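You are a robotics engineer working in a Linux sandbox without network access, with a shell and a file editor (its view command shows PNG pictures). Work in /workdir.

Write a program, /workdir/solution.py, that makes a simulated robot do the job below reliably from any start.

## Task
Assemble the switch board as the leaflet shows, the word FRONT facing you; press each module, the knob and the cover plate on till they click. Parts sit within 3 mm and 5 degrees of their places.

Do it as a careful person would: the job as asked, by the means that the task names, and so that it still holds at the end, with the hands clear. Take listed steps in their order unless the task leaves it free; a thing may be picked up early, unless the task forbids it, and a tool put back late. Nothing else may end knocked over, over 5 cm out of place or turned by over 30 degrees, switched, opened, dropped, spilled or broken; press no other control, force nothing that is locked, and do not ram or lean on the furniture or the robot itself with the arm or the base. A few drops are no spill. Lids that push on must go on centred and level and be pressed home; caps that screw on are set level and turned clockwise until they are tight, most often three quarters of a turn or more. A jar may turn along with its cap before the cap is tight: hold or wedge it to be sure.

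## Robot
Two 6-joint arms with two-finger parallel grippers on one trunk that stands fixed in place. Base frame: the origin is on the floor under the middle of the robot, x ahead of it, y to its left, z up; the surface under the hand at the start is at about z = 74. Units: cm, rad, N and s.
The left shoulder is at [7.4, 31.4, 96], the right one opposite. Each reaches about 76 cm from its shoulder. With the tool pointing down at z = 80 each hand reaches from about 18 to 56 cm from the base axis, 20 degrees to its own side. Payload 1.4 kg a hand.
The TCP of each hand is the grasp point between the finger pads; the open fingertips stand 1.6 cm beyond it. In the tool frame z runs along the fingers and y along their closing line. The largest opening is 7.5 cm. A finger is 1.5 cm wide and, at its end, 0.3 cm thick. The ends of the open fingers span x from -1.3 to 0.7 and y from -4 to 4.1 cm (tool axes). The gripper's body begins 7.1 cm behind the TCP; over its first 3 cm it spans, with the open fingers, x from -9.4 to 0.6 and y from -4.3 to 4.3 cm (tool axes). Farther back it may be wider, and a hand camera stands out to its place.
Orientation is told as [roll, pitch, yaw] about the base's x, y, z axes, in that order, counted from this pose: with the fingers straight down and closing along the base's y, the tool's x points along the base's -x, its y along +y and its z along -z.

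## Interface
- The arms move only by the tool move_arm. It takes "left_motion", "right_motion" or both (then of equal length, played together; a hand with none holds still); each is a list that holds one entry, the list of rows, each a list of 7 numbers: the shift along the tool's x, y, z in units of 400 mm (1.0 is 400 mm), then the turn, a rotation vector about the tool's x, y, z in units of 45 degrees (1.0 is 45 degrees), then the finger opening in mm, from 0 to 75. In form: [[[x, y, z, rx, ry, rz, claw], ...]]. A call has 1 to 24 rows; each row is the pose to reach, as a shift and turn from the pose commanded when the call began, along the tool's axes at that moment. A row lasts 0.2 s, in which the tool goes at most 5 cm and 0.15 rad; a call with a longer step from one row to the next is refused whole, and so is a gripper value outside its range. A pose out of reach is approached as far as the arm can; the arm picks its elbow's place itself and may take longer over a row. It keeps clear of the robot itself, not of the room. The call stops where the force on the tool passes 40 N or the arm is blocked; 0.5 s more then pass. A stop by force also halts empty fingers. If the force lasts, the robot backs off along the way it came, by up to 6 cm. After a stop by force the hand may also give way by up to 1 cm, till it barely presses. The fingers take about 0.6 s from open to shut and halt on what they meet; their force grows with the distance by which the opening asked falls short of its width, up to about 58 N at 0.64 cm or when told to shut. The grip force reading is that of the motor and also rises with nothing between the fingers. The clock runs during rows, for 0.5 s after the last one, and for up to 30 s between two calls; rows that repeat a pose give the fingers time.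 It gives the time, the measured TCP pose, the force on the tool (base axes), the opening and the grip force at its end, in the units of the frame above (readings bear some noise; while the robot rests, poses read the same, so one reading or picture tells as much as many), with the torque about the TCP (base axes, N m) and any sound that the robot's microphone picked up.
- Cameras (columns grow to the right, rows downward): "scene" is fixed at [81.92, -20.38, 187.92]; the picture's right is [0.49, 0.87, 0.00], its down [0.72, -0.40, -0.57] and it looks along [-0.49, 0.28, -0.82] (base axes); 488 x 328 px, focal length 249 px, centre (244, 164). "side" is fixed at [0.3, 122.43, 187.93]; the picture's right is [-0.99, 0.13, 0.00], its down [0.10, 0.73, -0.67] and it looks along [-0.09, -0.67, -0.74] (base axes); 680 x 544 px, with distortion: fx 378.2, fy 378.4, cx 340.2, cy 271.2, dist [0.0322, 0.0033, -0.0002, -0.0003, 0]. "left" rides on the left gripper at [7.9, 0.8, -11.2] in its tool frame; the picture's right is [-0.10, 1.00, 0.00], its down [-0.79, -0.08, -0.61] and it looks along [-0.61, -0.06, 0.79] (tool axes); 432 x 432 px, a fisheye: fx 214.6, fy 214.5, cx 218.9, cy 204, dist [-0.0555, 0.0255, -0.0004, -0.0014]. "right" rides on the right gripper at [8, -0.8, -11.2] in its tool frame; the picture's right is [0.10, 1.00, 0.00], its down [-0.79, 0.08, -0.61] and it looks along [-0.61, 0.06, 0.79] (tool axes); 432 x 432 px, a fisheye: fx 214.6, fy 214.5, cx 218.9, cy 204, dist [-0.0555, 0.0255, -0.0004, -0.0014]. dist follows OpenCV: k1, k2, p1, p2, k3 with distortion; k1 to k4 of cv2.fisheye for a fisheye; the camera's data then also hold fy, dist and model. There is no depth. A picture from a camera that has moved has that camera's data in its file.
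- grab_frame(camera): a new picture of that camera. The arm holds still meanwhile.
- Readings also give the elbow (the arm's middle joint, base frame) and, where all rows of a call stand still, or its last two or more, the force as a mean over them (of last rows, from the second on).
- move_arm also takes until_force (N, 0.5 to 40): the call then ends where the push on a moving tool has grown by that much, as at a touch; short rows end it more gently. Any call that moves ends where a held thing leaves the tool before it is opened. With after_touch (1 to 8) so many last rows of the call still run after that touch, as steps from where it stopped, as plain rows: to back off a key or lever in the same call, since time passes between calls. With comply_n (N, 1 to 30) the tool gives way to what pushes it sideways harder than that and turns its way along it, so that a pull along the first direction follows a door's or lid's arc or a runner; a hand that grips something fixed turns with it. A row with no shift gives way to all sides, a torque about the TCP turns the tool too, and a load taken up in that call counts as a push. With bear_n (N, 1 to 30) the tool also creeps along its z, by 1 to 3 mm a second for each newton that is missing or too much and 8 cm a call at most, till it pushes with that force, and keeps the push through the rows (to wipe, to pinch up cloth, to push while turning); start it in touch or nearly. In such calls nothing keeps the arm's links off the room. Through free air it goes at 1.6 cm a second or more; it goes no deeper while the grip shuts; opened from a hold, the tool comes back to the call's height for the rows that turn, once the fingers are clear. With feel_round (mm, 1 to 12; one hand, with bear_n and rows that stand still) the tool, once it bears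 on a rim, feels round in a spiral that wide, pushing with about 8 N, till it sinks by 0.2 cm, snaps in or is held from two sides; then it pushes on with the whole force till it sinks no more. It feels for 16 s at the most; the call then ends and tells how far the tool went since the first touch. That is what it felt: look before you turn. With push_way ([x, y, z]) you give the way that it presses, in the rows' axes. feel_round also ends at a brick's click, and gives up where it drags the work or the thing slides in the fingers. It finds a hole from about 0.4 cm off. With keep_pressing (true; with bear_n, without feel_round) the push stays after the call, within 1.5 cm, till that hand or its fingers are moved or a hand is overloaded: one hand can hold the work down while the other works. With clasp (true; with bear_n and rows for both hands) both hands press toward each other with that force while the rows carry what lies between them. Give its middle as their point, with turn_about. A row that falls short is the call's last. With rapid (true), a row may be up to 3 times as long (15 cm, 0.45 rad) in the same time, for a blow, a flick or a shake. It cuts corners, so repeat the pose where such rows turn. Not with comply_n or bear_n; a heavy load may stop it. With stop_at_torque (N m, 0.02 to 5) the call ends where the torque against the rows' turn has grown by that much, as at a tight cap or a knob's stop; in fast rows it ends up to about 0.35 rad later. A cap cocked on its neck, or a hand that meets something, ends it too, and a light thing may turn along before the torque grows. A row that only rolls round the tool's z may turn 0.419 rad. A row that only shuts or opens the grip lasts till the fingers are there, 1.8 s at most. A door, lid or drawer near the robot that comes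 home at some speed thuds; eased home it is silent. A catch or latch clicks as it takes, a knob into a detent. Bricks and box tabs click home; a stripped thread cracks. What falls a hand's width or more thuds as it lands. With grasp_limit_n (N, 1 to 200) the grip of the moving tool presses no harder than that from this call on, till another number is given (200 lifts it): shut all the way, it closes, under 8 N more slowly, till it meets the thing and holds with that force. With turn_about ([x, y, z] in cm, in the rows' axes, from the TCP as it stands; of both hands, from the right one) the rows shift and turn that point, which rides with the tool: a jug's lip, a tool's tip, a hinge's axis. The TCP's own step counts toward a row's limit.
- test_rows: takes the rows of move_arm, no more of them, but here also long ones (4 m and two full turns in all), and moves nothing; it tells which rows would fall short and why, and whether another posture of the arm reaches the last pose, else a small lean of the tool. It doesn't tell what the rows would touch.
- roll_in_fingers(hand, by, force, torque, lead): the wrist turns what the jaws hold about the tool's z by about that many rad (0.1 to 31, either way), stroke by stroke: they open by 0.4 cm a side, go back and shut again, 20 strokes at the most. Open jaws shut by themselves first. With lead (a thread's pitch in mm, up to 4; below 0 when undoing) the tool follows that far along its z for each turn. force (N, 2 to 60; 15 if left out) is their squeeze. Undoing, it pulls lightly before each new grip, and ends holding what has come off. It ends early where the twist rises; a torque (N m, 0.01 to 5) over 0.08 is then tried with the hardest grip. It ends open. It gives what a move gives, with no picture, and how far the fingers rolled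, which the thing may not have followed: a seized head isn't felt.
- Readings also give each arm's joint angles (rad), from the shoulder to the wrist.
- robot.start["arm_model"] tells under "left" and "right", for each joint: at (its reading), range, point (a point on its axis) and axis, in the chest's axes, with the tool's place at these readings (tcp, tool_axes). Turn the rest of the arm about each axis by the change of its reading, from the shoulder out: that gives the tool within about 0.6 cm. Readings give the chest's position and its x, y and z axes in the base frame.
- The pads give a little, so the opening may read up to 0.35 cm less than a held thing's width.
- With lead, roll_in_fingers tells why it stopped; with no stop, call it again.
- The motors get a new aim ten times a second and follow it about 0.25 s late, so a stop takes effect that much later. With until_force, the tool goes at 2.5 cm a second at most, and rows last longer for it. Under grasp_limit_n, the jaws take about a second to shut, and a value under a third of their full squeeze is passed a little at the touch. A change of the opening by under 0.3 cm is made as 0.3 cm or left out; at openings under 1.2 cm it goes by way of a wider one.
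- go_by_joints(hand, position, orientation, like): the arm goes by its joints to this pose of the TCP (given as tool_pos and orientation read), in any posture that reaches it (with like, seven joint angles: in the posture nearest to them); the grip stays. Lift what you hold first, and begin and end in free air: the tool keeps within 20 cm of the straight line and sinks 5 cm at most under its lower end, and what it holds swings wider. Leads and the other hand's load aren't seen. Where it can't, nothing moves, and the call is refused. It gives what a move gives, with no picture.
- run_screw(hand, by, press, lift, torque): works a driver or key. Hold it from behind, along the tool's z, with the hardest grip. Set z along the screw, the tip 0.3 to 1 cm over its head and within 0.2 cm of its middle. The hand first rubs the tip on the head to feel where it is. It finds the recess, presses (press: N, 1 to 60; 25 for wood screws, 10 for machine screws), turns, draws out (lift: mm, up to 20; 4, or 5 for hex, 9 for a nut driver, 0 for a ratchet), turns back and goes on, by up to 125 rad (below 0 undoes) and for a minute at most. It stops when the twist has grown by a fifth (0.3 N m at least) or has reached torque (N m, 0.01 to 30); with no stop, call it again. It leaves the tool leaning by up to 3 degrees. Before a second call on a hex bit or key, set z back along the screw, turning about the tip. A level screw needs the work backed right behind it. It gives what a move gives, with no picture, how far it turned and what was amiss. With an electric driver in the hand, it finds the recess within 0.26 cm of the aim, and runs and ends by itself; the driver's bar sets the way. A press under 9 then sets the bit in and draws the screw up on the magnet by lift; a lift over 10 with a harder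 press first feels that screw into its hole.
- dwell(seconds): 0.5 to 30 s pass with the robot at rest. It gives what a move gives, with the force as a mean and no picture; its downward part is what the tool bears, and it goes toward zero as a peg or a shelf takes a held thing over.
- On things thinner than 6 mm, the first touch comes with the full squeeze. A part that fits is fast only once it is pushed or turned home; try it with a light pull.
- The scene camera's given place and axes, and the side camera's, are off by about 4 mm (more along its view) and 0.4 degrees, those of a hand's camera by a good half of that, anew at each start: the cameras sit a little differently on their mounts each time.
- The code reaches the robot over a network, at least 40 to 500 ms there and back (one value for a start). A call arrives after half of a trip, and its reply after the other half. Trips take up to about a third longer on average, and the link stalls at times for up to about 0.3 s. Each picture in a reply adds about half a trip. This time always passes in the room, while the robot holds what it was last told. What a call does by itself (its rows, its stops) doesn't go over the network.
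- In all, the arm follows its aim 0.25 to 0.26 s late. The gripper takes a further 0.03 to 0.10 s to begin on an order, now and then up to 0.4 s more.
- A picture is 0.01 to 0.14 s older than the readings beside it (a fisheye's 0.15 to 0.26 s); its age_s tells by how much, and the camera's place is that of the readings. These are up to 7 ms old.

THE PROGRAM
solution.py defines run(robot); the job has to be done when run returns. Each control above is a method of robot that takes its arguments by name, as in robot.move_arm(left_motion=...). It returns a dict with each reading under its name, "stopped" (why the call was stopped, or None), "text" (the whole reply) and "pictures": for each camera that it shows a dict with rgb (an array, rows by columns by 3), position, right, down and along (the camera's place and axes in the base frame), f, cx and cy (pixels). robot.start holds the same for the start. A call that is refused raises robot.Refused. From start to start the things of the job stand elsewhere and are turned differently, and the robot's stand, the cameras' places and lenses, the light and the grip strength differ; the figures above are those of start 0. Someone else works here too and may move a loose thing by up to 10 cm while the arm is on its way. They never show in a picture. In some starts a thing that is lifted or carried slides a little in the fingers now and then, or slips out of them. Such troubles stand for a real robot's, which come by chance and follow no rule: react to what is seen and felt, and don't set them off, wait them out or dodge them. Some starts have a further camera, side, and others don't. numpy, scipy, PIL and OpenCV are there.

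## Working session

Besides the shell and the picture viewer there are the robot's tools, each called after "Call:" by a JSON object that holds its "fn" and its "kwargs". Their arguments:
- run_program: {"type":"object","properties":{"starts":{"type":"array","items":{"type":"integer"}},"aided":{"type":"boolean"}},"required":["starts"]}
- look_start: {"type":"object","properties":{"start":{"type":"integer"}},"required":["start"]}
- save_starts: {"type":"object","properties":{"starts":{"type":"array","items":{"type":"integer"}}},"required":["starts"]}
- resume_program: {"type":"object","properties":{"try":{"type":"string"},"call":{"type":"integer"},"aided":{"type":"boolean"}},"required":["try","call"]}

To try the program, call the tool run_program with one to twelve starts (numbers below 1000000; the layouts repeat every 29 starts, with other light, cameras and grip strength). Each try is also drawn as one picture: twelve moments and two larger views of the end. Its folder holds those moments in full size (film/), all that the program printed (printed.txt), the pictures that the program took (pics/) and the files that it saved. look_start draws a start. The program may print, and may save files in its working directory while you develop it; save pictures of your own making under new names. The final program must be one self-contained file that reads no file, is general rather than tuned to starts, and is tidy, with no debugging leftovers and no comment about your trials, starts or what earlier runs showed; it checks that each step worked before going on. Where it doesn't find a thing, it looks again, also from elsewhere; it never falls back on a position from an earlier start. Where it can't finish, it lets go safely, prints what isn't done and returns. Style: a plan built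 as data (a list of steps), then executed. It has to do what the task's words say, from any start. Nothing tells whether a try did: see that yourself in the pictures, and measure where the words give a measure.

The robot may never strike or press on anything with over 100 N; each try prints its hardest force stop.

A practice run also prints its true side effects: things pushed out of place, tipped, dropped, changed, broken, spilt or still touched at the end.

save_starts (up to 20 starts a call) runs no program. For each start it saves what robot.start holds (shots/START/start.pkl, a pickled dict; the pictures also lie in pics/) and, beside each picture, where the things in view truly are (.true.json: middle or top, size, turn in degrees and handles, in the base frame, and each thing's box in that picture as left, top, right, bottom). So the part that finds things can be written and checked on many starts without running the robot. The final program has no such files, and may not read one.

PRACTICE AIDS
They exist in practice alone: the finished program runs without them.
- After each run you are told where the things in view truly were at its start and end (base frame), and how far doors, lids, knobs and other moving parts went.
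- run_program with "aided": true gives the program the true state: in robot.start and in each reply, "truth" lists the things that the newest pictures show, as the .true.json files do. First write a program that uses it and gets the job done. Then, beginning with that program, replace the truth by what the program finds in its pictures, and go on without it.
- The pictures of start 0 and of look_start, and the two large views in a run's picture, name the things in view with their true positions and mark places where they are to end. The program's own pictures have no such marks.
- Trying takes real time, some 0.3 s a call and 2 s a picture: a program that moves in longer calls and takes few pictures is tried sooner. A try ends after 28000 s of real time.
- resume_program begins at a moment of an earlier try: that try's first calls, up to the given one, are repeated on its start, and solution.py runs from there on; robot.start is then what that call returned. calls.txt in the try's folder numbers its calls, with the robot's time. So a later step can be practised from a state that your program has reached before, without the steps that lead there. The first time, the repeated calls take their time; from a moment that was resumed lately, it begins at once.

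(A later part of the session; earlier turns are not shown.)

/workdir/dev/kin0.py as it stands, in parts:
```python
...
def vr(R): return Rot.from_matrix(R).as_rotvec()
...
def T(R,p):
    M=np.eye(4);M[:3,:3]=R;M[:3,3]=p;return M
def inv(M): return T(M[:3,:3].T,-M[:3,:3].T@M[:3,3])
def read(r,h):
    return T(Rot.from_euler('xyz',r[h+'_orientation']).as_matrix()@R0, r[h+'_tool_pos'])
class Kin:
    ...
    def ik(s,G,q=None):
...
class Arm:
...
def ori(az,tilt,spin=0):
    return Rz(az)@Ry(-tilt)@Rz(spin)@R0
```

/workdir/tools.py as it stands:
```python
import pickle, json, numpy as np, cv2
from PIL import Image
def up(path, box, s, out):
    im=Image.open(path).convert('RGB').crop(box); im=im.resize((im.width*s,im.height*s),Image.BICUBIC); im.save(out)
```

```bash
cd /workdir; ls runs/004_start0 runs/004_start0/*/; cat runs/004_start0/calls.txt | cut -c1-250; head -c 2500 runs/004_start0/printed.txt; grep -E "STOP|^\[|right_tool|left_tool" runs/004_start0/printed.txt
```

```text
runs/004_start0:
calls.txt
film
film.png
pics
printed.txt
solution.py

runs/004_start0/film/:
00_0s.png
01_0s.png
02_6s.png
03_6s.png
04_13s.png
05_13s.png
06_20s.png
07_20s.png
08_26s.png
09_26s.png
10_31s.png
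11_31s.png

runs/004_start0/pics/:
000_left.json
000_left.png
000_right.json
000_right.png
000_scene.json
000_scene.png
000_side.json
000_side.png
003_right.json
003_right.png
006_right.json
006_right.png
008_right.json
008_right.png
010_right.json
010_right.png
013_right.json
013_right.png
018_left.json
018_left.png
020_left.json
020_left.png
023_left.json
023_left.png
025_left.json
025_left.png
027_left.json
027_left.png
1 2.4 s move_arm
2 4.6 s move_arm
3 5.0 s grab_frame
4 6.3 s move_arm
5 6.7 s grab_frame
6 8.5 s move_arm
7 8.8 s grab_frame
8 10.5 s move_arm
9 10.9 s grab_frame
10 12.6 s move_arm
11 13.1 s grab_frame
12 16.2 s move_arm
13 19.8 s move_arm
14 22.1 s move_arm
15 22.5 s grab_frame
16 23.8 s move_arm
17 24.2 s grab_frame
18 25.9 s move_arm
19 26.3 s grab_frame
20 28.0 s move_arm
21 28.4 s grab_frame
22 30.3 s move_arm
23 30.7 s grab_frame
/workdir/runs/004_start0 ['.link', 'solution.py', 'printed.txt', 'pics'] True
['Refused', 'start']
1.1204631328582764 clock: 4.6
left_tool_pos: [21.49, 51.0, 96.82]
left_orientation: [0.014, 0.001, 0.002]
left_ft_force: [0.4, -0.2, -0.3]
left_ft_torque: [0.01, 0.02, 0.01]
left_finger_gap: 7.5
left_finger_force: 0.0
left_joint angles: [-0.806, 0.059, 0.0, 1.812, 1.262, 1.581, -0.805]
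left_elbow: [8.49, 32.61, 122.42]
right_tool_pos: [68.51, -12.12, 104.26]
right_orientation: [0.01, -1.014, 0.065]
right_ft_force: [-3.4, -1.3, 0.4]
right_ft_torque: [0.04, -0.08, -0.05]
right_finger_gap: 7.5
right_finger_force: 0.1
right_joint angles: [0.323, 1.051, 0.0, 0.281, 0.81, 1.778, 0.138]
right_elbow: [29.6, -22.1, 109.12]
right hand out of reach, approached as far as the arm can: row 6 (row 6: the arm is stretched; short by 1.5 cm and 0.017 rad)
right joints allow a turn about the tool's z of: [0.175, -0.873]
chest position: [0.0, -0.01, 96.01]
chest axes: [[1.0, 0.0, -0.0001], [0.0, 1.0, 0.0], [0.0001, 0.0, 1.0]] []
[ 83.323 -12.236 106.647]
0.8155291080474854 clock: 6.3
left_tool_pos: [21.5, 50.99, 96.82]
left_orientation: [0.014, 0.001, 0.002]
left_ft_force: [0.9, 0.1, -0.2]
left_ft_torque: [-0.01, -0.02, -0.02]
left_finger_gap: 7.5
left_finger_force: 0.0
left_joint angles: [-0.806, 0.059, 0.0, 1.812, 1.262, 1.581, -0.805]
left_elbow: [8.49, 32.61, 122.42]
right_tool_pos: [68.42, -11.83, 104.53]
right_orientation: [0.016, -1.021, 0.065]
right_ft_force: [-0.5, -0.4, 0.3]
right_ft_torque: [0.0, -0.01, -0.01]
right_finger_gap: 7.5
right_finger_force: 0.1
right_joint angles: [0.326, 1.038, 0.0, 0.297, 0.798, 1.777, 0.138]
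right_elbow: [29.41, -22.09, 109.4]
right hand out of reach, approached as far as the arm can: row 1 (row 1: the arm is stretched; short by 2.8 cm and 0.035 rad)
right joints allow a turn about the tool's z of: [0.175, -0.873]
chest position: [-0.01, -0.01, 96.01]
chest axes: [[1.0, 0.0, 0.0], [0.0, 1.0, 0.0], [0.0, 0.0, 1.0]] []
[ 83.364  -2.438 106.647]
1.076686143875122 clock: 8.5
left_tool_pos: [21.5, 50.99, 96.83]
left_orientation: [0.014, 0.001, 0.002]
left_ft_force: [0.5, 0.5, 0.3]
left_ft_torque: [0.04, 0.0, -0.01]
left_finger_gap: 7.5
left_finger_force: 0.1
left_joint angles: [-0.806, 0.059, 0.0, 1.812, 1.262, 1.581, -0.805]
left_elbow: [8.49, 32.61, 122.42]
right_tool_pos: [62.65, -10.92, 95.76]
right_orientation: [0.003, -1.005, 0.082]
right_ft_force: [7.3, 2.4, 0.6]
right_ft_torque: [-0.05, 0.07, 0.08]
right_finger_gap: 7.5
right_finger_f['Refused', 'start']
left_tool_pos: [21.49, 51.0, 96.82]
right_tool_pos: [68.51, -12.12, 104.26]
[ 83.323 -12.236 106.647]
left_tool_pos: [21.5, 50.99, 96.82]
right_tool_pos: [68.42, -11.83, 104.53]
[ 83.364  -2.438 106.647]
left_tool_pos: [21.5, 50.99, 96.83]
right_tool_pos: [62.65, -10.92, 95.76]
[78.364 -2.438 97.947]
left_tool_pos: [21.5, 50.99, 96.83]
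right_tool_pos: [60.98, -20.36, 96.23]
[ 78.323 -12.236  97.947]
left_tool_pos: [21.5, 50.99, 96.83]
right_tool_pos: [56.91, -19.19, 87.07]
[ 75.367 -11.229  87.947]
left_tool_pos: [70.29, 17.57, 105.04]
right_tool_pos: [31.42, -28.04, 103.97]
[ 83.323  16.236 106.647]
left_tool_pos: [70.25, 16.98, 104.93]
right_tool_pos: [31.42, -28.05, 103.97]
[ 83.364   6.438 106.647]
left_tool_pos: [64.59, 16.22, 96.12]
right_tool_pos: [31.42, -28.03, 103.98]
[78.364  6.438 97.947]
left_tool_pos: [62.81, 25.48, 96.36]
right_tool_pos: [31.42, -28.03, 103.98]
[78.323 16.236 97.947]
left_tool_pos: [59.36, 22.33, 87.11]
right_tool_pos: [31.42, -28.04, 103.99]
[75.367 13.229 87.947]
```

View /workdir/runs/004_start0/film.png

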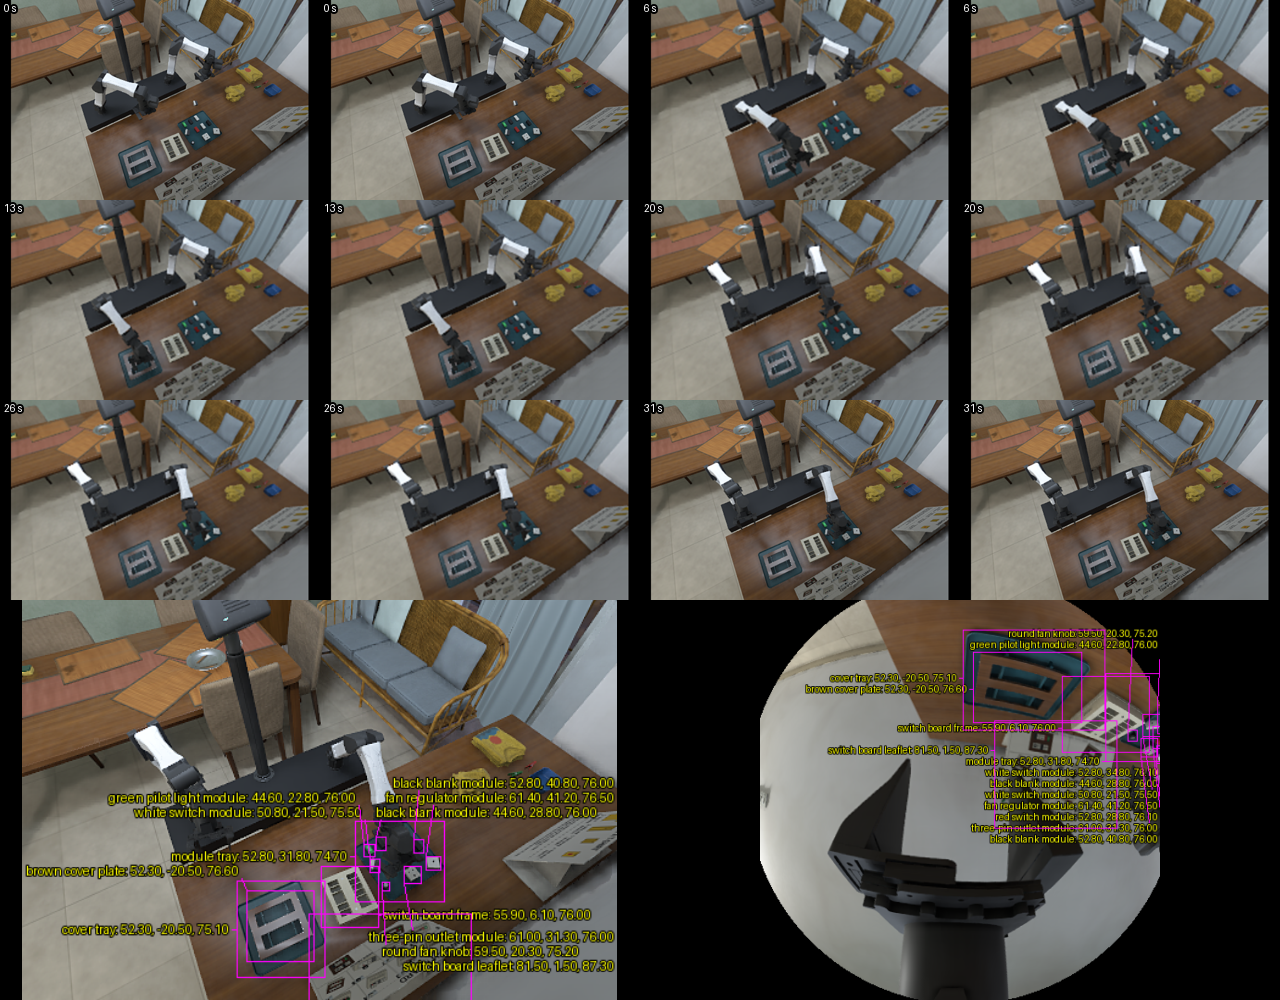

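```bash
cd /workdir; cat >> tools.py <<'E'
def sheet(paths,out,cols=3,s=1.5,box=None,rot=0):
    ims=[Image.open(p).convert('RGB') if isinstance(p,str) else Image.fromarray(p) for p in paths]
    if box: ims=[i.crop(box) for i in ims]
    ims=[i.rotate(rot).resize((int(i.width*s),int(i.height*s)),Image.BICUBIC) for i in ims]
    w=max(i.width for i in ims);h=max(i.height for i in ims)
    W=Image.new('RGB',(w*cols,h*((len(ims)+cols-1)//cols)))
    for k,i in enumerate(ims): W.paste(i,((k%cols)*w,(k//cols)*h))
    W.save(out)
E
python3 -c "
from tools import *
import glob
P=sorted(glob.glob('runs/004_start0/pics/0[0-9][0-9]*.png'))[4:]
sheet(P,'v/a.png',4,1.1,rot=180)"
```

```text
(no output)
```

View /workdir/v/a.png

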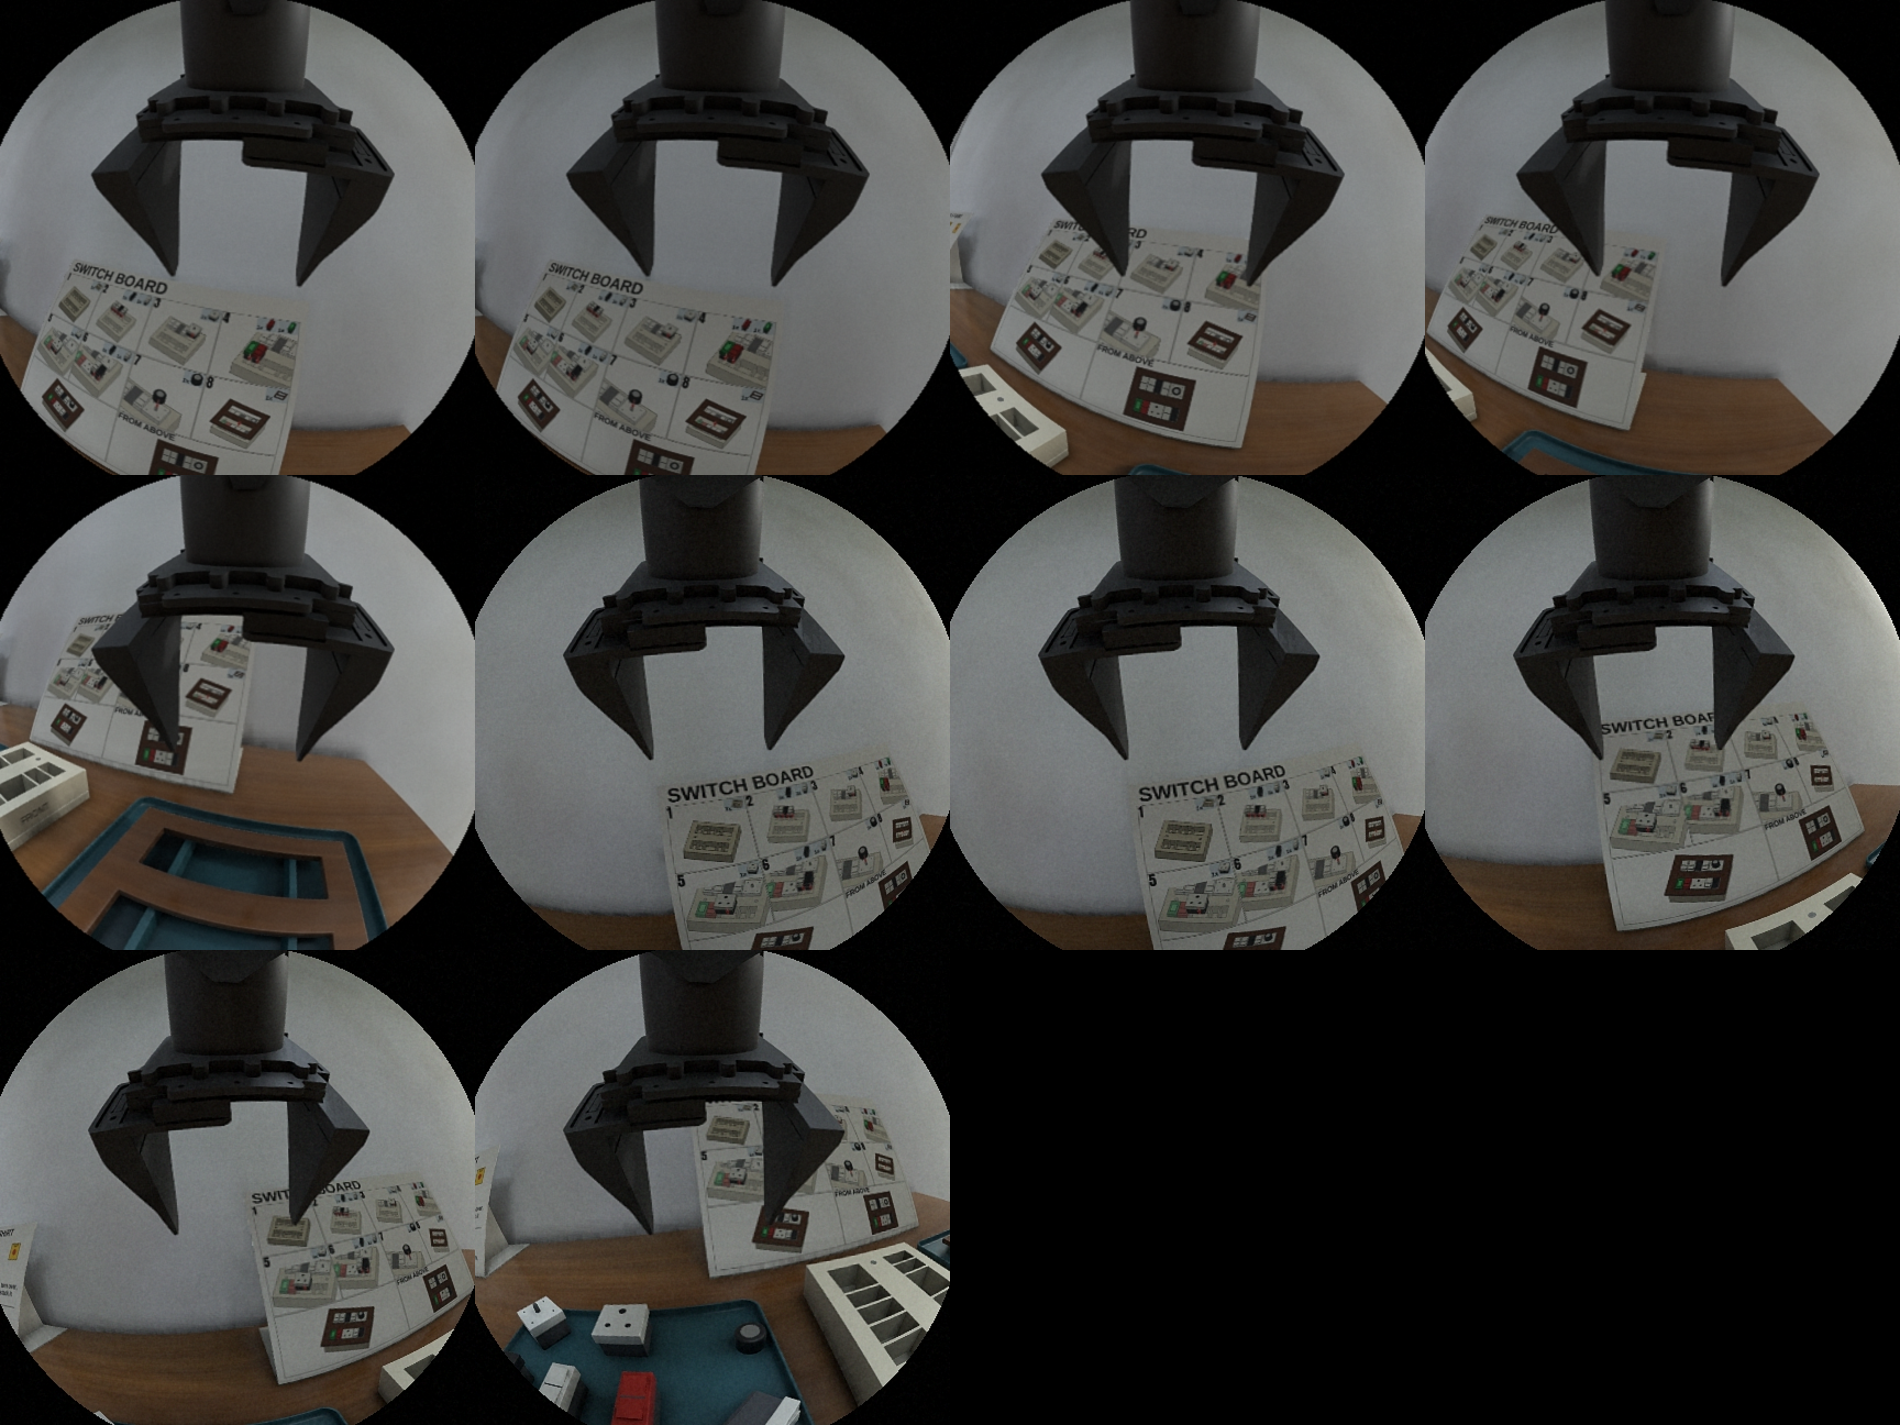

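```bash
cd /workdir; python3 -c "
from tools import *
d='runs/004_start0/pics/'
def f(n,box,out,s=5):
    im=Image.open(d+n).rotate(180).crop(box); a=np.array(im).astype(float); a=np.clip(a*1.6,0,255).astype('uint8'); Image.fromarray(a).resize((im.width*s,im.height*s),Image.LANCZOS).save(out)
f('018_left.png',(165,250,420,432),'v/a.png',7)
f('008_right.png',(30,190,300,420),'v/b.png',6)
f('023_left.png',(150,205,410,420),'v/c.png',6)
"
```

```text
(no output)
```

View /workdir/v/a.png

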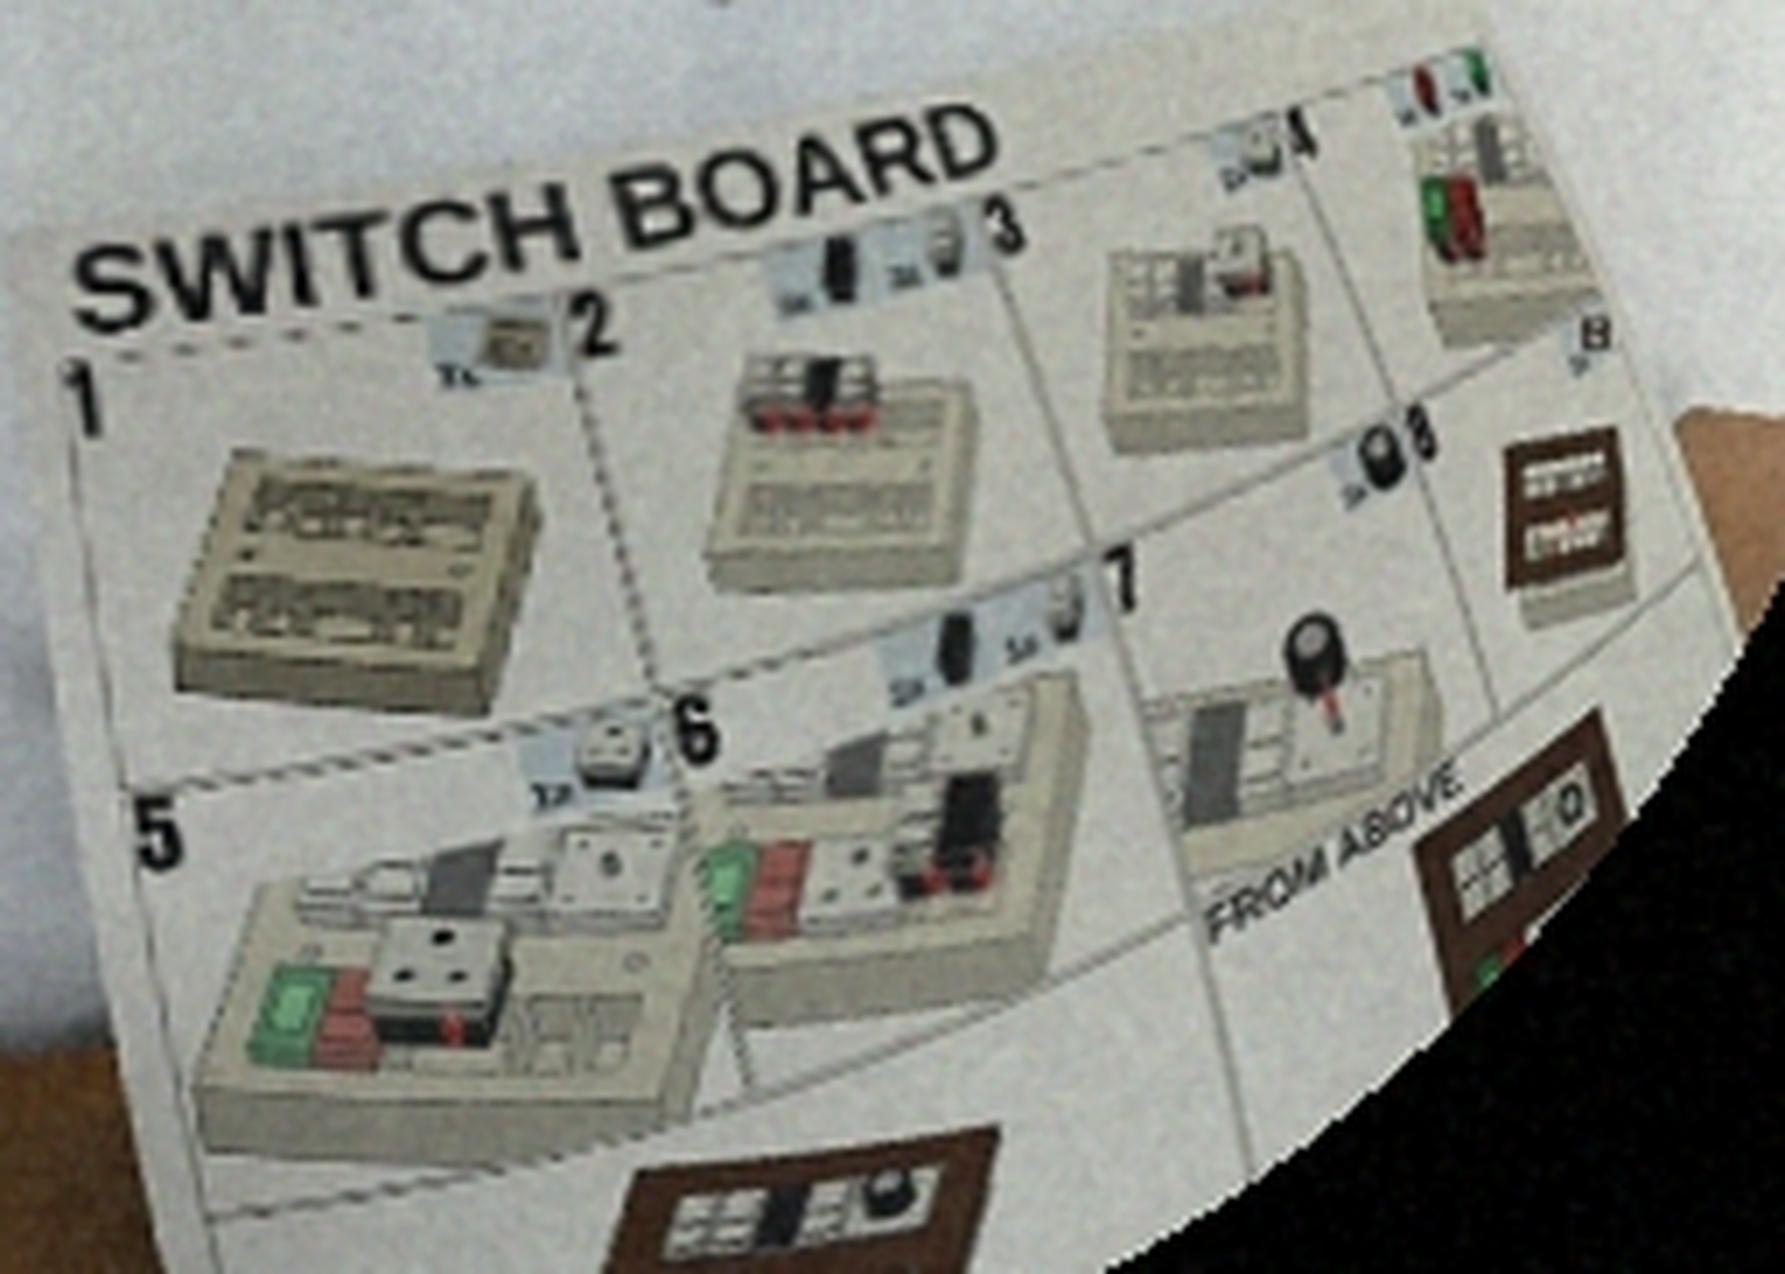

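View /workdir/v/b.png

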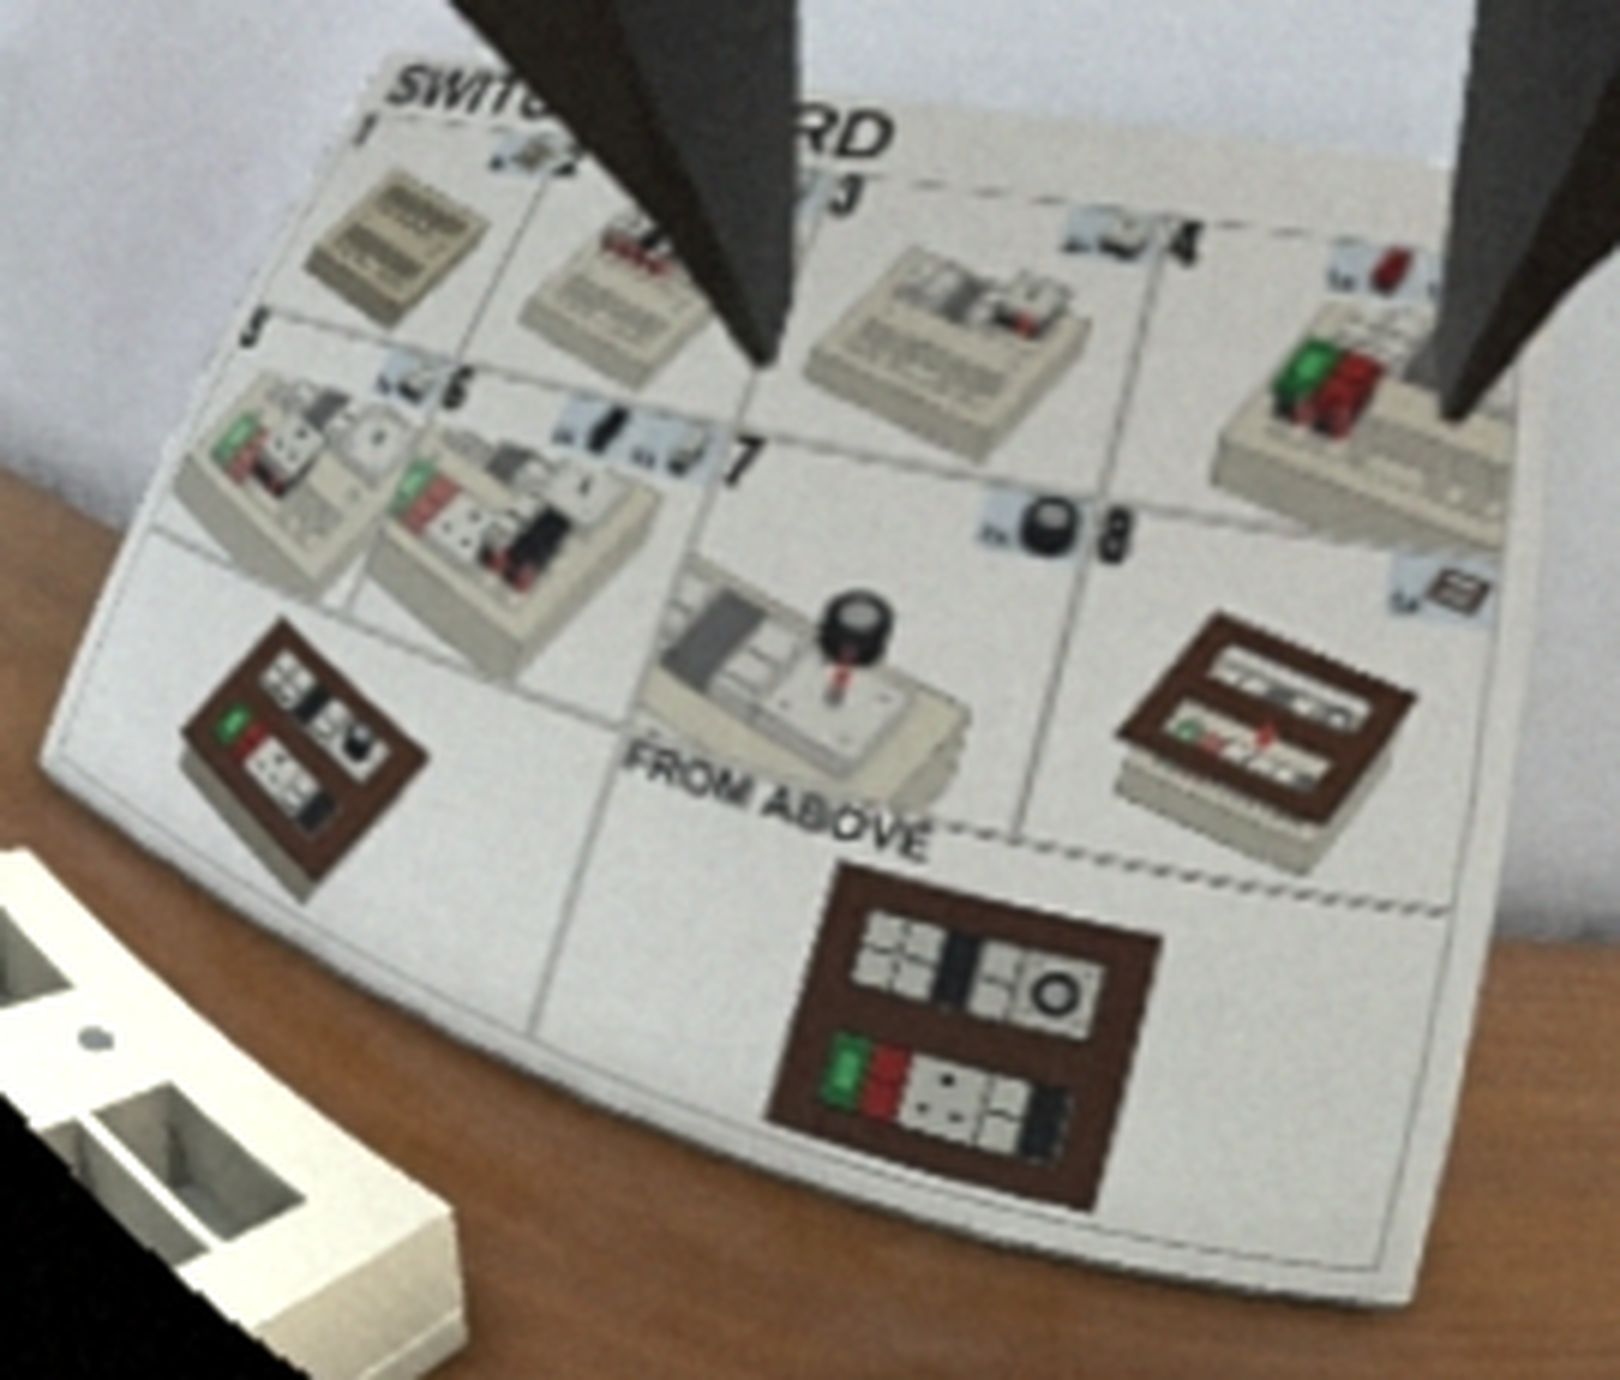

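```bash
cd /workdir; cat > dev/e2.py <<'E'
import json
LOG=[]
def run(robot):
    S=robot.start
    A={h:Arm(robot,h) for h in ('left','right')};K={h:Kin(S,h) for h in A}
    TT={t['name']:t for t in S['truth']}
    def go(h,G):
        q,ok=K[h].ik(G)
        if not ok: print('unreach',h,G[:3,3]); return False
        r=A[h].go(G,hold=1)
        if 'out of reach' in r['text']: print('OOR',[l for l in r['text'].split('\n') if 'reach' in l]); A[h].cmd=read(r,h)
        D=inv(G)@read(r,h); print(h,G[:3,3],read(r,h)[:3,3]-G[:3,3],np.degrees(vr(D[:3,:3])))
        return True
    def snap(h):
        t=time.time();r=robot.grab_frame(camera=h);print('pic',time.time()-t)
        LOG.append((h,A[h].cmd.copy(),r))
    def look(h,p,z,tilt,spin=0,ang=15):
        b=np.array([6,30 if h=='left' else -30]); az=math.degrees(math.atan2(p[1]-b[1],p[0]-b[0]))
        Q=ori(az,tilt,spin); d=Q@np.array([-math.sin(math.radians(ang)),0,math.cos(math.radians(ang))])
        cam=np.array([8,0,-11.2]); hz=z-(-Q@cam)[2]
        c=np.array(p)-d*(hz-p[2])/(-d[2])
        if go(h,T(Q,c-Q@cam)): snap(h)
    f=TT['switch board frame']['centre']; f=[f[0],f[1],78]
    o=np.array(TT['three-pin outlet module']['centre']); g=np.array(TT['fan regulator module']['centre']);k=np.array(TT['round fan knob']['centre']);c=TT['brown cover plate']['centre']
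    go('right',T(ori(0,10),[35,-35,97]))
    m=[52.8,o[1],76]
    look('left',m,95,5);look('left',m,86,10)
    for p in ([45,m[1]+5,77],[45,m[1]-6,77],[53,m[1]+5,77],[53,m[1]-6,77],g,o,k):
        look('left',p,82,20 if p[0]>50 else 5,ang=22)
    look('left',f,90,15);look('left',f,82,20)
    go('left',T(ori(0,10),[35,35,97]))
    look('right',f,90,15);look('right',f,82,20);look('right',c,92,5);look('right',c,82,10);look('right',c,82,35)
    for y,z,t in ((-12,86,60),(-12,92,75),(-8,84,55)):
        p=np.array([73,f[1]-5+y,z]); az=math.degrees(math.atan2(p[1]+30,67))
        if go('right',T(ori(az,t),p)): snap('right')
    pickle.dump((S,LOG),open('log.pkl','wb'))
E
cat dev/kin0.py dev/e2.py > solution.py
```

```text
(no output)
```

Call:
{"fn": "run_program", "kwargs": {"starts": [0,13,3], "aided": true}}

```text
start 0: the program ran to its end; ended at 40 s after 26 calls; force stops 0; side effects: none; picture: runs/005_start0/film.png
truly, at the start (base frame, cm): switch board frame middle [55.9, 6.1, 76.0], turned -7.0 degrees; white switch module middle [52.8, 34.8, 76.1], turned -90.0 degrees; white switch module middle [31.5, 44.0, 75.1], turned 68.0 degrees; black blank module middle [44.6, 28.8, 76.0], turned -90.0 degrees; white switch module middle [50.8, 21.5, 75.5], turned 45.0 degrees; fan regulator module middle [61.4, 41.2, 76.5], turned 147.0 degrees; green pilot light module middle [44.6, 22.8, 76.0], turned -90.0 degrees; red switch module middle [52.8, 28.8, 76.1], turned -90.0 degrees; three-pin outlet module middle [61.0, 31.3, 76.0], turned -90.0 degrees; white switch module middle [44.6, 34.8, 76.1], turned -90.0 degrees; black blank module middle [52.8, 40.8, 76.0], turned -90.0 degrees; round fan knob middle [59.5, 20.3, 75.2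], turned 59.0 degrees; brown cover plate middle [52.3, -20.5, 76.6], turned -95.0 degrees; cover tray middle [52.3, -20.5, 75.1], turned -95.0 degrees; yellow t-shirt middle [40.4, 81.7, 76.8], its own corners (two of the hem, then the upper outer ends) [[38.1, 76.6, 74.1], [32.6, 86.8, 74.2], [32.2, 86.1, 74.2], [45.1, 79.3, 74.1]], the middle of its top edge [46.2, 86.5, 74.5], 19% lying open; module tray middle [52.8, 31.8, 74.7], turned -90.0 degrees
truly, at the end (base frame, cm): switch board frame middle [55.9, 6.1, 76.0], turned -7.0 degrees; white switch module middle [52.8, 34.8, 76.1], turned -90.0 degrees; white switch module middle [31.5, 44.0, 75.1], turned 68.0 degrees; black blank module middle [44.6, 28.8, 76.0], turned -90.0 degrees; white switch module middle [50.8, 21.5, 75.5], turned 45.0 degrees; fan regulator module middle [61.4, 41.2, 76.5], turned 147.0 degrees; green pilot light module middle [44.6, 22.8, 76.0], turned -90.0 degrees; red switch module middle [52.8, 28.8, 76.1], turned -90.0 degrees; three-pin outlet module middle [61.0, 31.3, 76.0], turned -90.0 degrees; white switch module middle [44.6, 34.8, 76.1], turned -90.0 degrees; black blank module middle [52.8, 40.8, 76.0], turned -90.0 degrees; round fan knob middle [59.5, 20.3, 75.2], turned 59.0 degrees; brown cover plate middle [52.3, -20.5, 76.6], turned -95.0 degrees; switch board leaflet middle [81.5, 1.5, 87.3], turned -91.0 degrees; cover tray middle [52.3, -20.5, 75.1], turned -95.0 degrees; module tray middle [52.8, 31.8, 74.7], turned -90.0 degrees
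right [ 35. -35.  97.] [-0.23  0.03 -0.11] [0.069 0.088 0.395]
unreach left [51.024 31.251 95.   ]
left [53.464 31.318 86.   ] [0.006 0.032 0.07 ] [0.314 0.031 0.156]
pic 0.6687502861022949
left [46.055 36.47  82.   ] [ 0.105 -0.04  -0.2  ] [0.006 0.302 0.066]
pic 0.6854140758514404
left [46.061 25.172 82.   ] [0.009 0.128 0.04 ] [ 0.053  0.015 -0.053]
pic 0.6912918090820312
left [52.835 36.278 82.   ] [0.075 0.042 0.21 ] [-0.185 -0.226  0.121]
pic 0.5461068153381348
left [52.834 25.317 82.   ] [-0.254  0.073 -0.2  ] [ 0.254  0.175 -0.09 ]
pic 0.6606502532958984
left [60.795 41.078 82.   ] [ 0.125 -0.068  0.27 ] [ 0.088 -0.283  0.241]
pic 0.630035400390625
left [59.933 31.275 82.   ] [-0.123 -0.055 -0.34 ] [ 0.088  0.405 -0.074]
pic 0.5873868465423584
left [57.741 20.619 82.   ] [-0.201  0.021 -0.49 ] [ 0.145  0.405 -0.074]
pic 0.5699033737182617
unreach left [54.68   6.684 90.   ]
unreach left [58.69   4.764 82.   ]
left [35. 35. 97.] [ 0.2  0.1 -0.1] [-0.075  0.03   0.226]
unreach right [54.804  5.307 90.   ]
unreach right [58.407  7.913 82.   ]
unreach right [ 51.843 -20.594  92.   ]
right [ 55.052 -19.935  82.   ] [-0.012 -0.235  0.19 ] [-0.117 -0.371  0.303]
pic 0.5629570484161377
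right [ 53.355 -20.284  82.   ] [-0.005 -0.276 -0.28 ] [0.036 0.565 0.301]
pic 0.6361348628997803
right [ 73.  -10.9  86. ] [-0.08 -0.14  0.35] [ 0.284 -0.39   0.163]
pic 0.5634782314300537
right [ 73.  -10.9  92. ] [-0.01 -0.15 -0.33] [0.134 0.4   0.162]
pic 0.7390663623809814
unreach right [73.  -6.9 84. ]

start 13: the program ran to its end; ended at 36 s after 34 calls; force stops 0; side effects: none; picture: runs/005_start13/film.png
truly, at the start (base frame, cm): switch board frame middle [46.9, -7.0, 76.0], turned -95.0 degrees; white switch module middle [53.0, 26.7, 76.1], turned -90.0 degrees; white switch module middle [44.8, 32.6, 76.1], turned -90.0 degrees; black blank module middle [43.1, 22.0, 75.4], turned 163.0 degrees; white switch module middle [53.1, 14.7, 76.1], turned -90.0 degrees; fan regulator module middle [60.7, 29.0, 76.5], turned -1.0 degrees; green pilot light module middle [44.9, 14.6, 76.0], turned -90.0 degrees; red switch module middle [53.1, 20.7, 76.1], turned -90.0 degrees; three-pin outlet module middle [61.7, 21.5, 76.0], turned -63.0 degrees; white switch module middle [44.8, 26.6, 76.1], turned -90.0 degrees; black blank module middle [51.0, 33.8, 75.4], turned 146.0 degrees; round fan knob middle [61.3, 14.7, 75.2], turned -90.0 degrees; brown cover plate middle [53.1, -31.4, 76.6], turned -94.0 degrees; cover tray middle [53.1, -31.4, 75.1], turned -94.0 degrees; yellow t-shirt middle [40.4, 71.7, 76.8], its own corners (two of the hem, then the upper outer ends) [[38.1, 66.6, 74.1], [32.6, 76.8, 74.2], [32.2, 76.1, 74.2], [45.1, 69.3, 74.1]], the middle of its top edge [46.2, 76.5, 74.5], 19% lying open
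truly, at the end (base frame, cm): switch board frame middle [46.9, -7.0, 76.0], turned -95.0 degrees; white switch module middle [53.0, 26.7, 76.1], turned -90.0 degrees; white switch module middle [44.8, 32.6, 76.1], turned -90.0 degrees; black blank module middle [43.1, 22.0, 75.4], turned 163.0 degrees; white switch module middle [53.1, 14.7, 76.1], turned -90.0 degrees; fan regulator module middle [60.7, 29.0, 76.5], turned -1.0 degrees; green pilot light module middle [44.9, 14.6, 76.0], turned -90.0 degrees; red switch module middle [53.1, 20.7, 76.1], turned -90.0 degrees; three-pin outlet module middle [61.7, 21.5, 76.0], turned -63.0 degrees; white switch module middle [44.8, 26.6, 76.1], turned -90.0 degrees; black blank module middle [51.0, 33.8, 75.4], turned 146.0 degrees; round fan knob middle [61.3, 14.7, 75.2], turned -90.0 degrees; brown cover plate middle [53.1, -31.4, 76.6], turned -94.0 degrees; switch board leaflet middle [79.6, -1.1, 87.3], turned -93.0 degrees; cover tray middle [53.1, -31.4, 75.1], turned -94.0 degrees; module tray middle [53.1, 23.7, 74.7], turned -90.0 degrees
right [ 35. -35.  97.] [-0.03  0.1   0.13] [ 0.381 -0.084 -0.113]
unreach left [51.052 21.818 95.   ]
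left [53.454 21.381 86.   ] [-0.164  0.009  0.02 ] [ 0.27  -0.199 -0.093]
pic 0.5244548320770264
left [46.064 26.405 82.   ] [-0.154 -0.005 -0.3  ] [-0.108  0.588  0.086]
pic 0.5107061862945557
left [46.001 15.128 82.   ] [-0.001 -0.288  0.07 ] [ 0.125 -0.099  0.117]
pic 0.442807674407959
left [52.834 26.512 82.   ] [-0.354 -0.052 -0.4  ] [-0.121  0.92   0.146]
pic 0.5167727470397949
left [52.841 15.549 82.   ] [-0.111  0.141  0.31 ] [-0.084 -0.225 -0.228]
pic 0.44132518768310547
left [60.083 29.011 82.   ] [-0.143 -0.031 -0.01 ] [ 0.014 -0.397  0.039]
pic 0.4349207878112793
left [60.645 21.661 82.   ] [ 0.095 -0.001  0.19 ] [-0.028 -0.397 -0.077]
pic 0.4635012149810791
left [59.577 15.177 82.   ] [-0.007 -0.117  0.29 ] [ 0.079 -0.111  0.058]
pic 0.4018268585205078
unreach left [45.897 -6.093 90.   ]
unreach left [49.194 -9.076 82.   ]
left [35. 35. 97.] [ 0.4   0.1  -0.04] [-0.152 -0.027  0.113]
right [45.721 -7.663 90.   ] [ 0.029 -0.207  0.06 ] [-0.177 -0.414  0.401]
pic 0.4733765125274658
right [49.597 -5.484 82.   ] [ 0.093 -0.146  0.12 ] [ 0.045 -0.168  0.122]
pic 0.39634275436401367
right [ 52.634 -31.386  92.   ] [0.886 0.056 0.11 ] [-0.119 -2.219 -0.043]
pic 0.4128572940826416
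right [ 55.909 -31.483  82.   ] [0.241 0.253 0.18 ] [-0.132 -0.199 -0.097]
pic 0.41428041458129883
right [ 54.176 -31.432  82.   ] [ 0.074  0.152 -0.31 ] [-0.056  0.508 -0.081]
pic 0.37691640853881836
right [ 73. -24.  86.] [ 0.18 -0.35  0.2 ] [0.29  0.011 0.267]
pic 0.4072418212890625
right [ 73. -24.  92.] [ 0.04 -0.2  -0.44] [0.243 0.401 0.034]
pic 0.48084592819213867
right [ 73. -20.  84.] [ 0.45 -0.33  0.82] [ 0.271 -1.036  0.264]
pic 0.3858637809753418

start 3: the program ran to its end; ended at 35 s after 30 calls; force stops 0; side effects: sb leaflet is still touched; picture: runs/005_start3/film.png
truly, at the start (base frame, cm): switch board frame middle [51.6, -13.8, 76.0], turned 91.0 degrees; white switch module middle [52.8, 14.8, 76.1], turned -90.0 degrees; white switch module middle [43.6, 22.3, 75.5], turned -63.0 degrees; black blank module middle [47.1, 6.5, 75.4], turned -66.0 degrees; white switch module middle [60.5, 30.7, 75.1], turned 90.0 degrees; fan regulator module middle [61.0, 19.8, 76.5], turned -90.0 degrees; green pilot light module middle [43.4, 1.3, 75.4], turned 171.0 degrees; red switch module middle [55.9, 5.1, 75.5], turned 12.0 degrees; three-pin outlet module middle [61.0, 11.3, 76.0], turned -90.0 degrees; white switch module middle [44.6, 14.8, 76.1], turned -90.0 degrees; black blank module middle [56.4, 21.0, 75.4], turned 6.0 degrees; round fan knob middle [61.6, 0.7, 75.2], turned -15.0 degrees; brown cover plate middle [52.0, -37.8, 76.6], turned -97.0 degrees; yellow t-shirt middle [40.4, 61.7, 76.8], its own corners (two of the hem, then the upper outer ends) [[38.1, 56.6, 74.1], [32.6, 66.8, 74.2], [32.2, 66.1, 74.2], [45.1, 59.3, 74.1]], the middle of its top edge [46.2, 66.5, 74.5], 19% lying open; cover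 tray middle [52.0, -37.8, 75.1], turned -97.0 degrees; module tray middle [52.8, 11.8, 74.7], turned -90.0 degrees
truly, at the end (base frame, cm): switch board frame middle [51.6, -13.8, 76.0], turned 91.0 degrees; white switch module middle [52.8, 14.8, 76.1], turned -90.0 degrees; white switch module middle [43.6, 22.3, 75.5], turned -63.0 degrees; black blank module middle [47.1, 6.5, 75.4], turned -66.0 degrees; white switch module middle [60.5, 30.7, 75.1], turned 90.0 degrees; fan regulator module middle [61.0, 19.8, 76.5], turned -90.0 degrees; green pilot light module middle [43.4, 1.3, 75.4], turned 171.0 degrees; red switch module middle [55.9, 5.1, 75.5], turned 12.0 degrees; three-pin outlet module middle [61.0, 11.3, 76.0], turned -90.0 degrees; white switch module middle [44.6, 14.8, 76.1], turned -90.0 degrees; black blank module middle [56.4, 21.0, 75.4], turned 6.0 degrees; round fan knob middle [61.6, 0.7, 75.2], turned -15.0 degrees; brown cover plate middle [52.0, -37.8, 76.6], turned -97.0 degrees; switch board leaflet middle [79.3, -7.3, 87.3], turned -95.0 degrees; cover tray middle [52.0, -37.8, 75.1], turned -97.0 degrees; yellow t-shirt middle [40.4, 61.7, 76.8], its own corners (two of the hem, then the upper outer ends) [[38.1, 56.6, 74.1], [32.6, 66.8, 74.2], [32.2, 66.1, 74.2], [45.1, 59.3, 74.1]], the middle of its top edge [46.2, 66.5, 74.5], 19% lying open
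right [ 35. -35.  97.] [-0.29 -0.03  0.08] [ 0.286  0.374 -0.001]
unreach left [51.15  11.959 95.   ]
left [53.417 11.053 86.   ] [-0.697  0.477 -1.4  ] [ 0.162  3.01  -0.069]
pic 0.505678653717041
left [46.008 15.946 82.   ] [ 0.262 -0.206  0.49 ] [ 0.139 -1.589  0.24 ]
pic 0.42346835136413574
left [45.903  4.728 82.   ] [0.017 0.162 0.2  ] [ 0.117 -0.214  0.025]
pic 0.5623128414154053
left [52.84  16.347 82.   ] [-0.12   0.093 -0.19 ] [-0.107  0.462  0.02 ]
pic 0.5287761688232422
left [52.853  5.377 82.   ] [-0.123  0.113  0.34 ] [0.117 0.004 0.007]
pic 0.47731924057006836
left [60.394 19.912 82.   ] [ 0.226 -0.012  0.56 ] [-0.311 -0.799  0.085]
pic 0.4808530807495117
unreach left [59.99  11.643 82.   ]
unreach left [60.019  1.533 82.   ]
unreach left [ 50.625 -12.863  90.   ]
unreach left [ 53.831 -15.943  82.   ]
left [35. 35. 97.] [ 0.33 -0.05 -0.08] [-0.286 -0.313 -0.001]
right [ 50.325 -14.253  90.   ] [-0.065 -0.087  0.24 ] [-0.079 -0.184  0.13 ]
pic 0.4671328067779541
right [ 54.515 -12.764  82.   ] [-0.095 -0.176  0.21 ] [0.085 0.004 0.235]
pic 0.5591816902160645
right [ 51.54  -37.722  92.   ] [-0.03   0.082  0.08 ] [ 0.    -0.214  0.002]
pic 0.4948539733886719
right [ 54.77 -38.27  82.  ] [ 0.16 -0.    0.47] [ 0.    -0.714  0.002]
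pic 0.422774076461792
right [ 53.061 -37.98   82.   ] [ 0.099 -0.02  -0.26 ] [-0.114  0.508  0.002]
pic 0.42793822288513184
right [ 73.  -30.8  86. ] [-0.22 -0.3   0.25] [ 0.278 -0.104  0.259]
pic 0.5109174251556396
right [ 73.  -30.8  92. ] [-0.08 -0.2  -0.49] [0.151 0.572 0.185]
pic 0.43276524543762207
right [ 73.  -26.8  84. ] [ 0.3  -0.34  1.6 ] [ 0.387 -2.124  0.185]
pic 0.4201545715332031
```

```bash
cd /workdir; python3 -c "
from tools import *
import glob
P=sorted(glob.glob('runs/005_start13/pics/0[0-9][0-9]*.png'))[4:]
print(P)
sheet([P[i] for i in (0,1,2,3,5,6,7,9)],'v/a.png',2,2.2,box=(10,0,430,200))
sheet([P[i] for i in (8,10,11,12,13,15)],'v/b.png',2,2.2,box=(10,0,430,240),rot=180)
"
```

```text
['runs/005_start13/pics/004_left.png', 'runs/005_start13/pics/006_left.png', 'runs/005_start13/pics/008_left.png', 'runs/005_start13/pics/011_left.png', 'runs/005_start13/pics/013_left.png', 'runs/005_start13/pics/015_left.png', 'runs/005_start13/pics/018_left.png', 'runs/005_start13/pics/020_left.png', 'runs/005_start13/pics/024_right.png', 'runs/005_start13/pics/026_right.png', 'runs/005_start13/pics/028_right.png', 'runs/005_start13/pics/031_right.png', 'runs/005_start13/pics/033_right.png', 'runs/005_start13/pics/035_right.png', 'runs/005_start13/pics/038_right.png', 'runs/005_start13/pics/040_right.png']
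```

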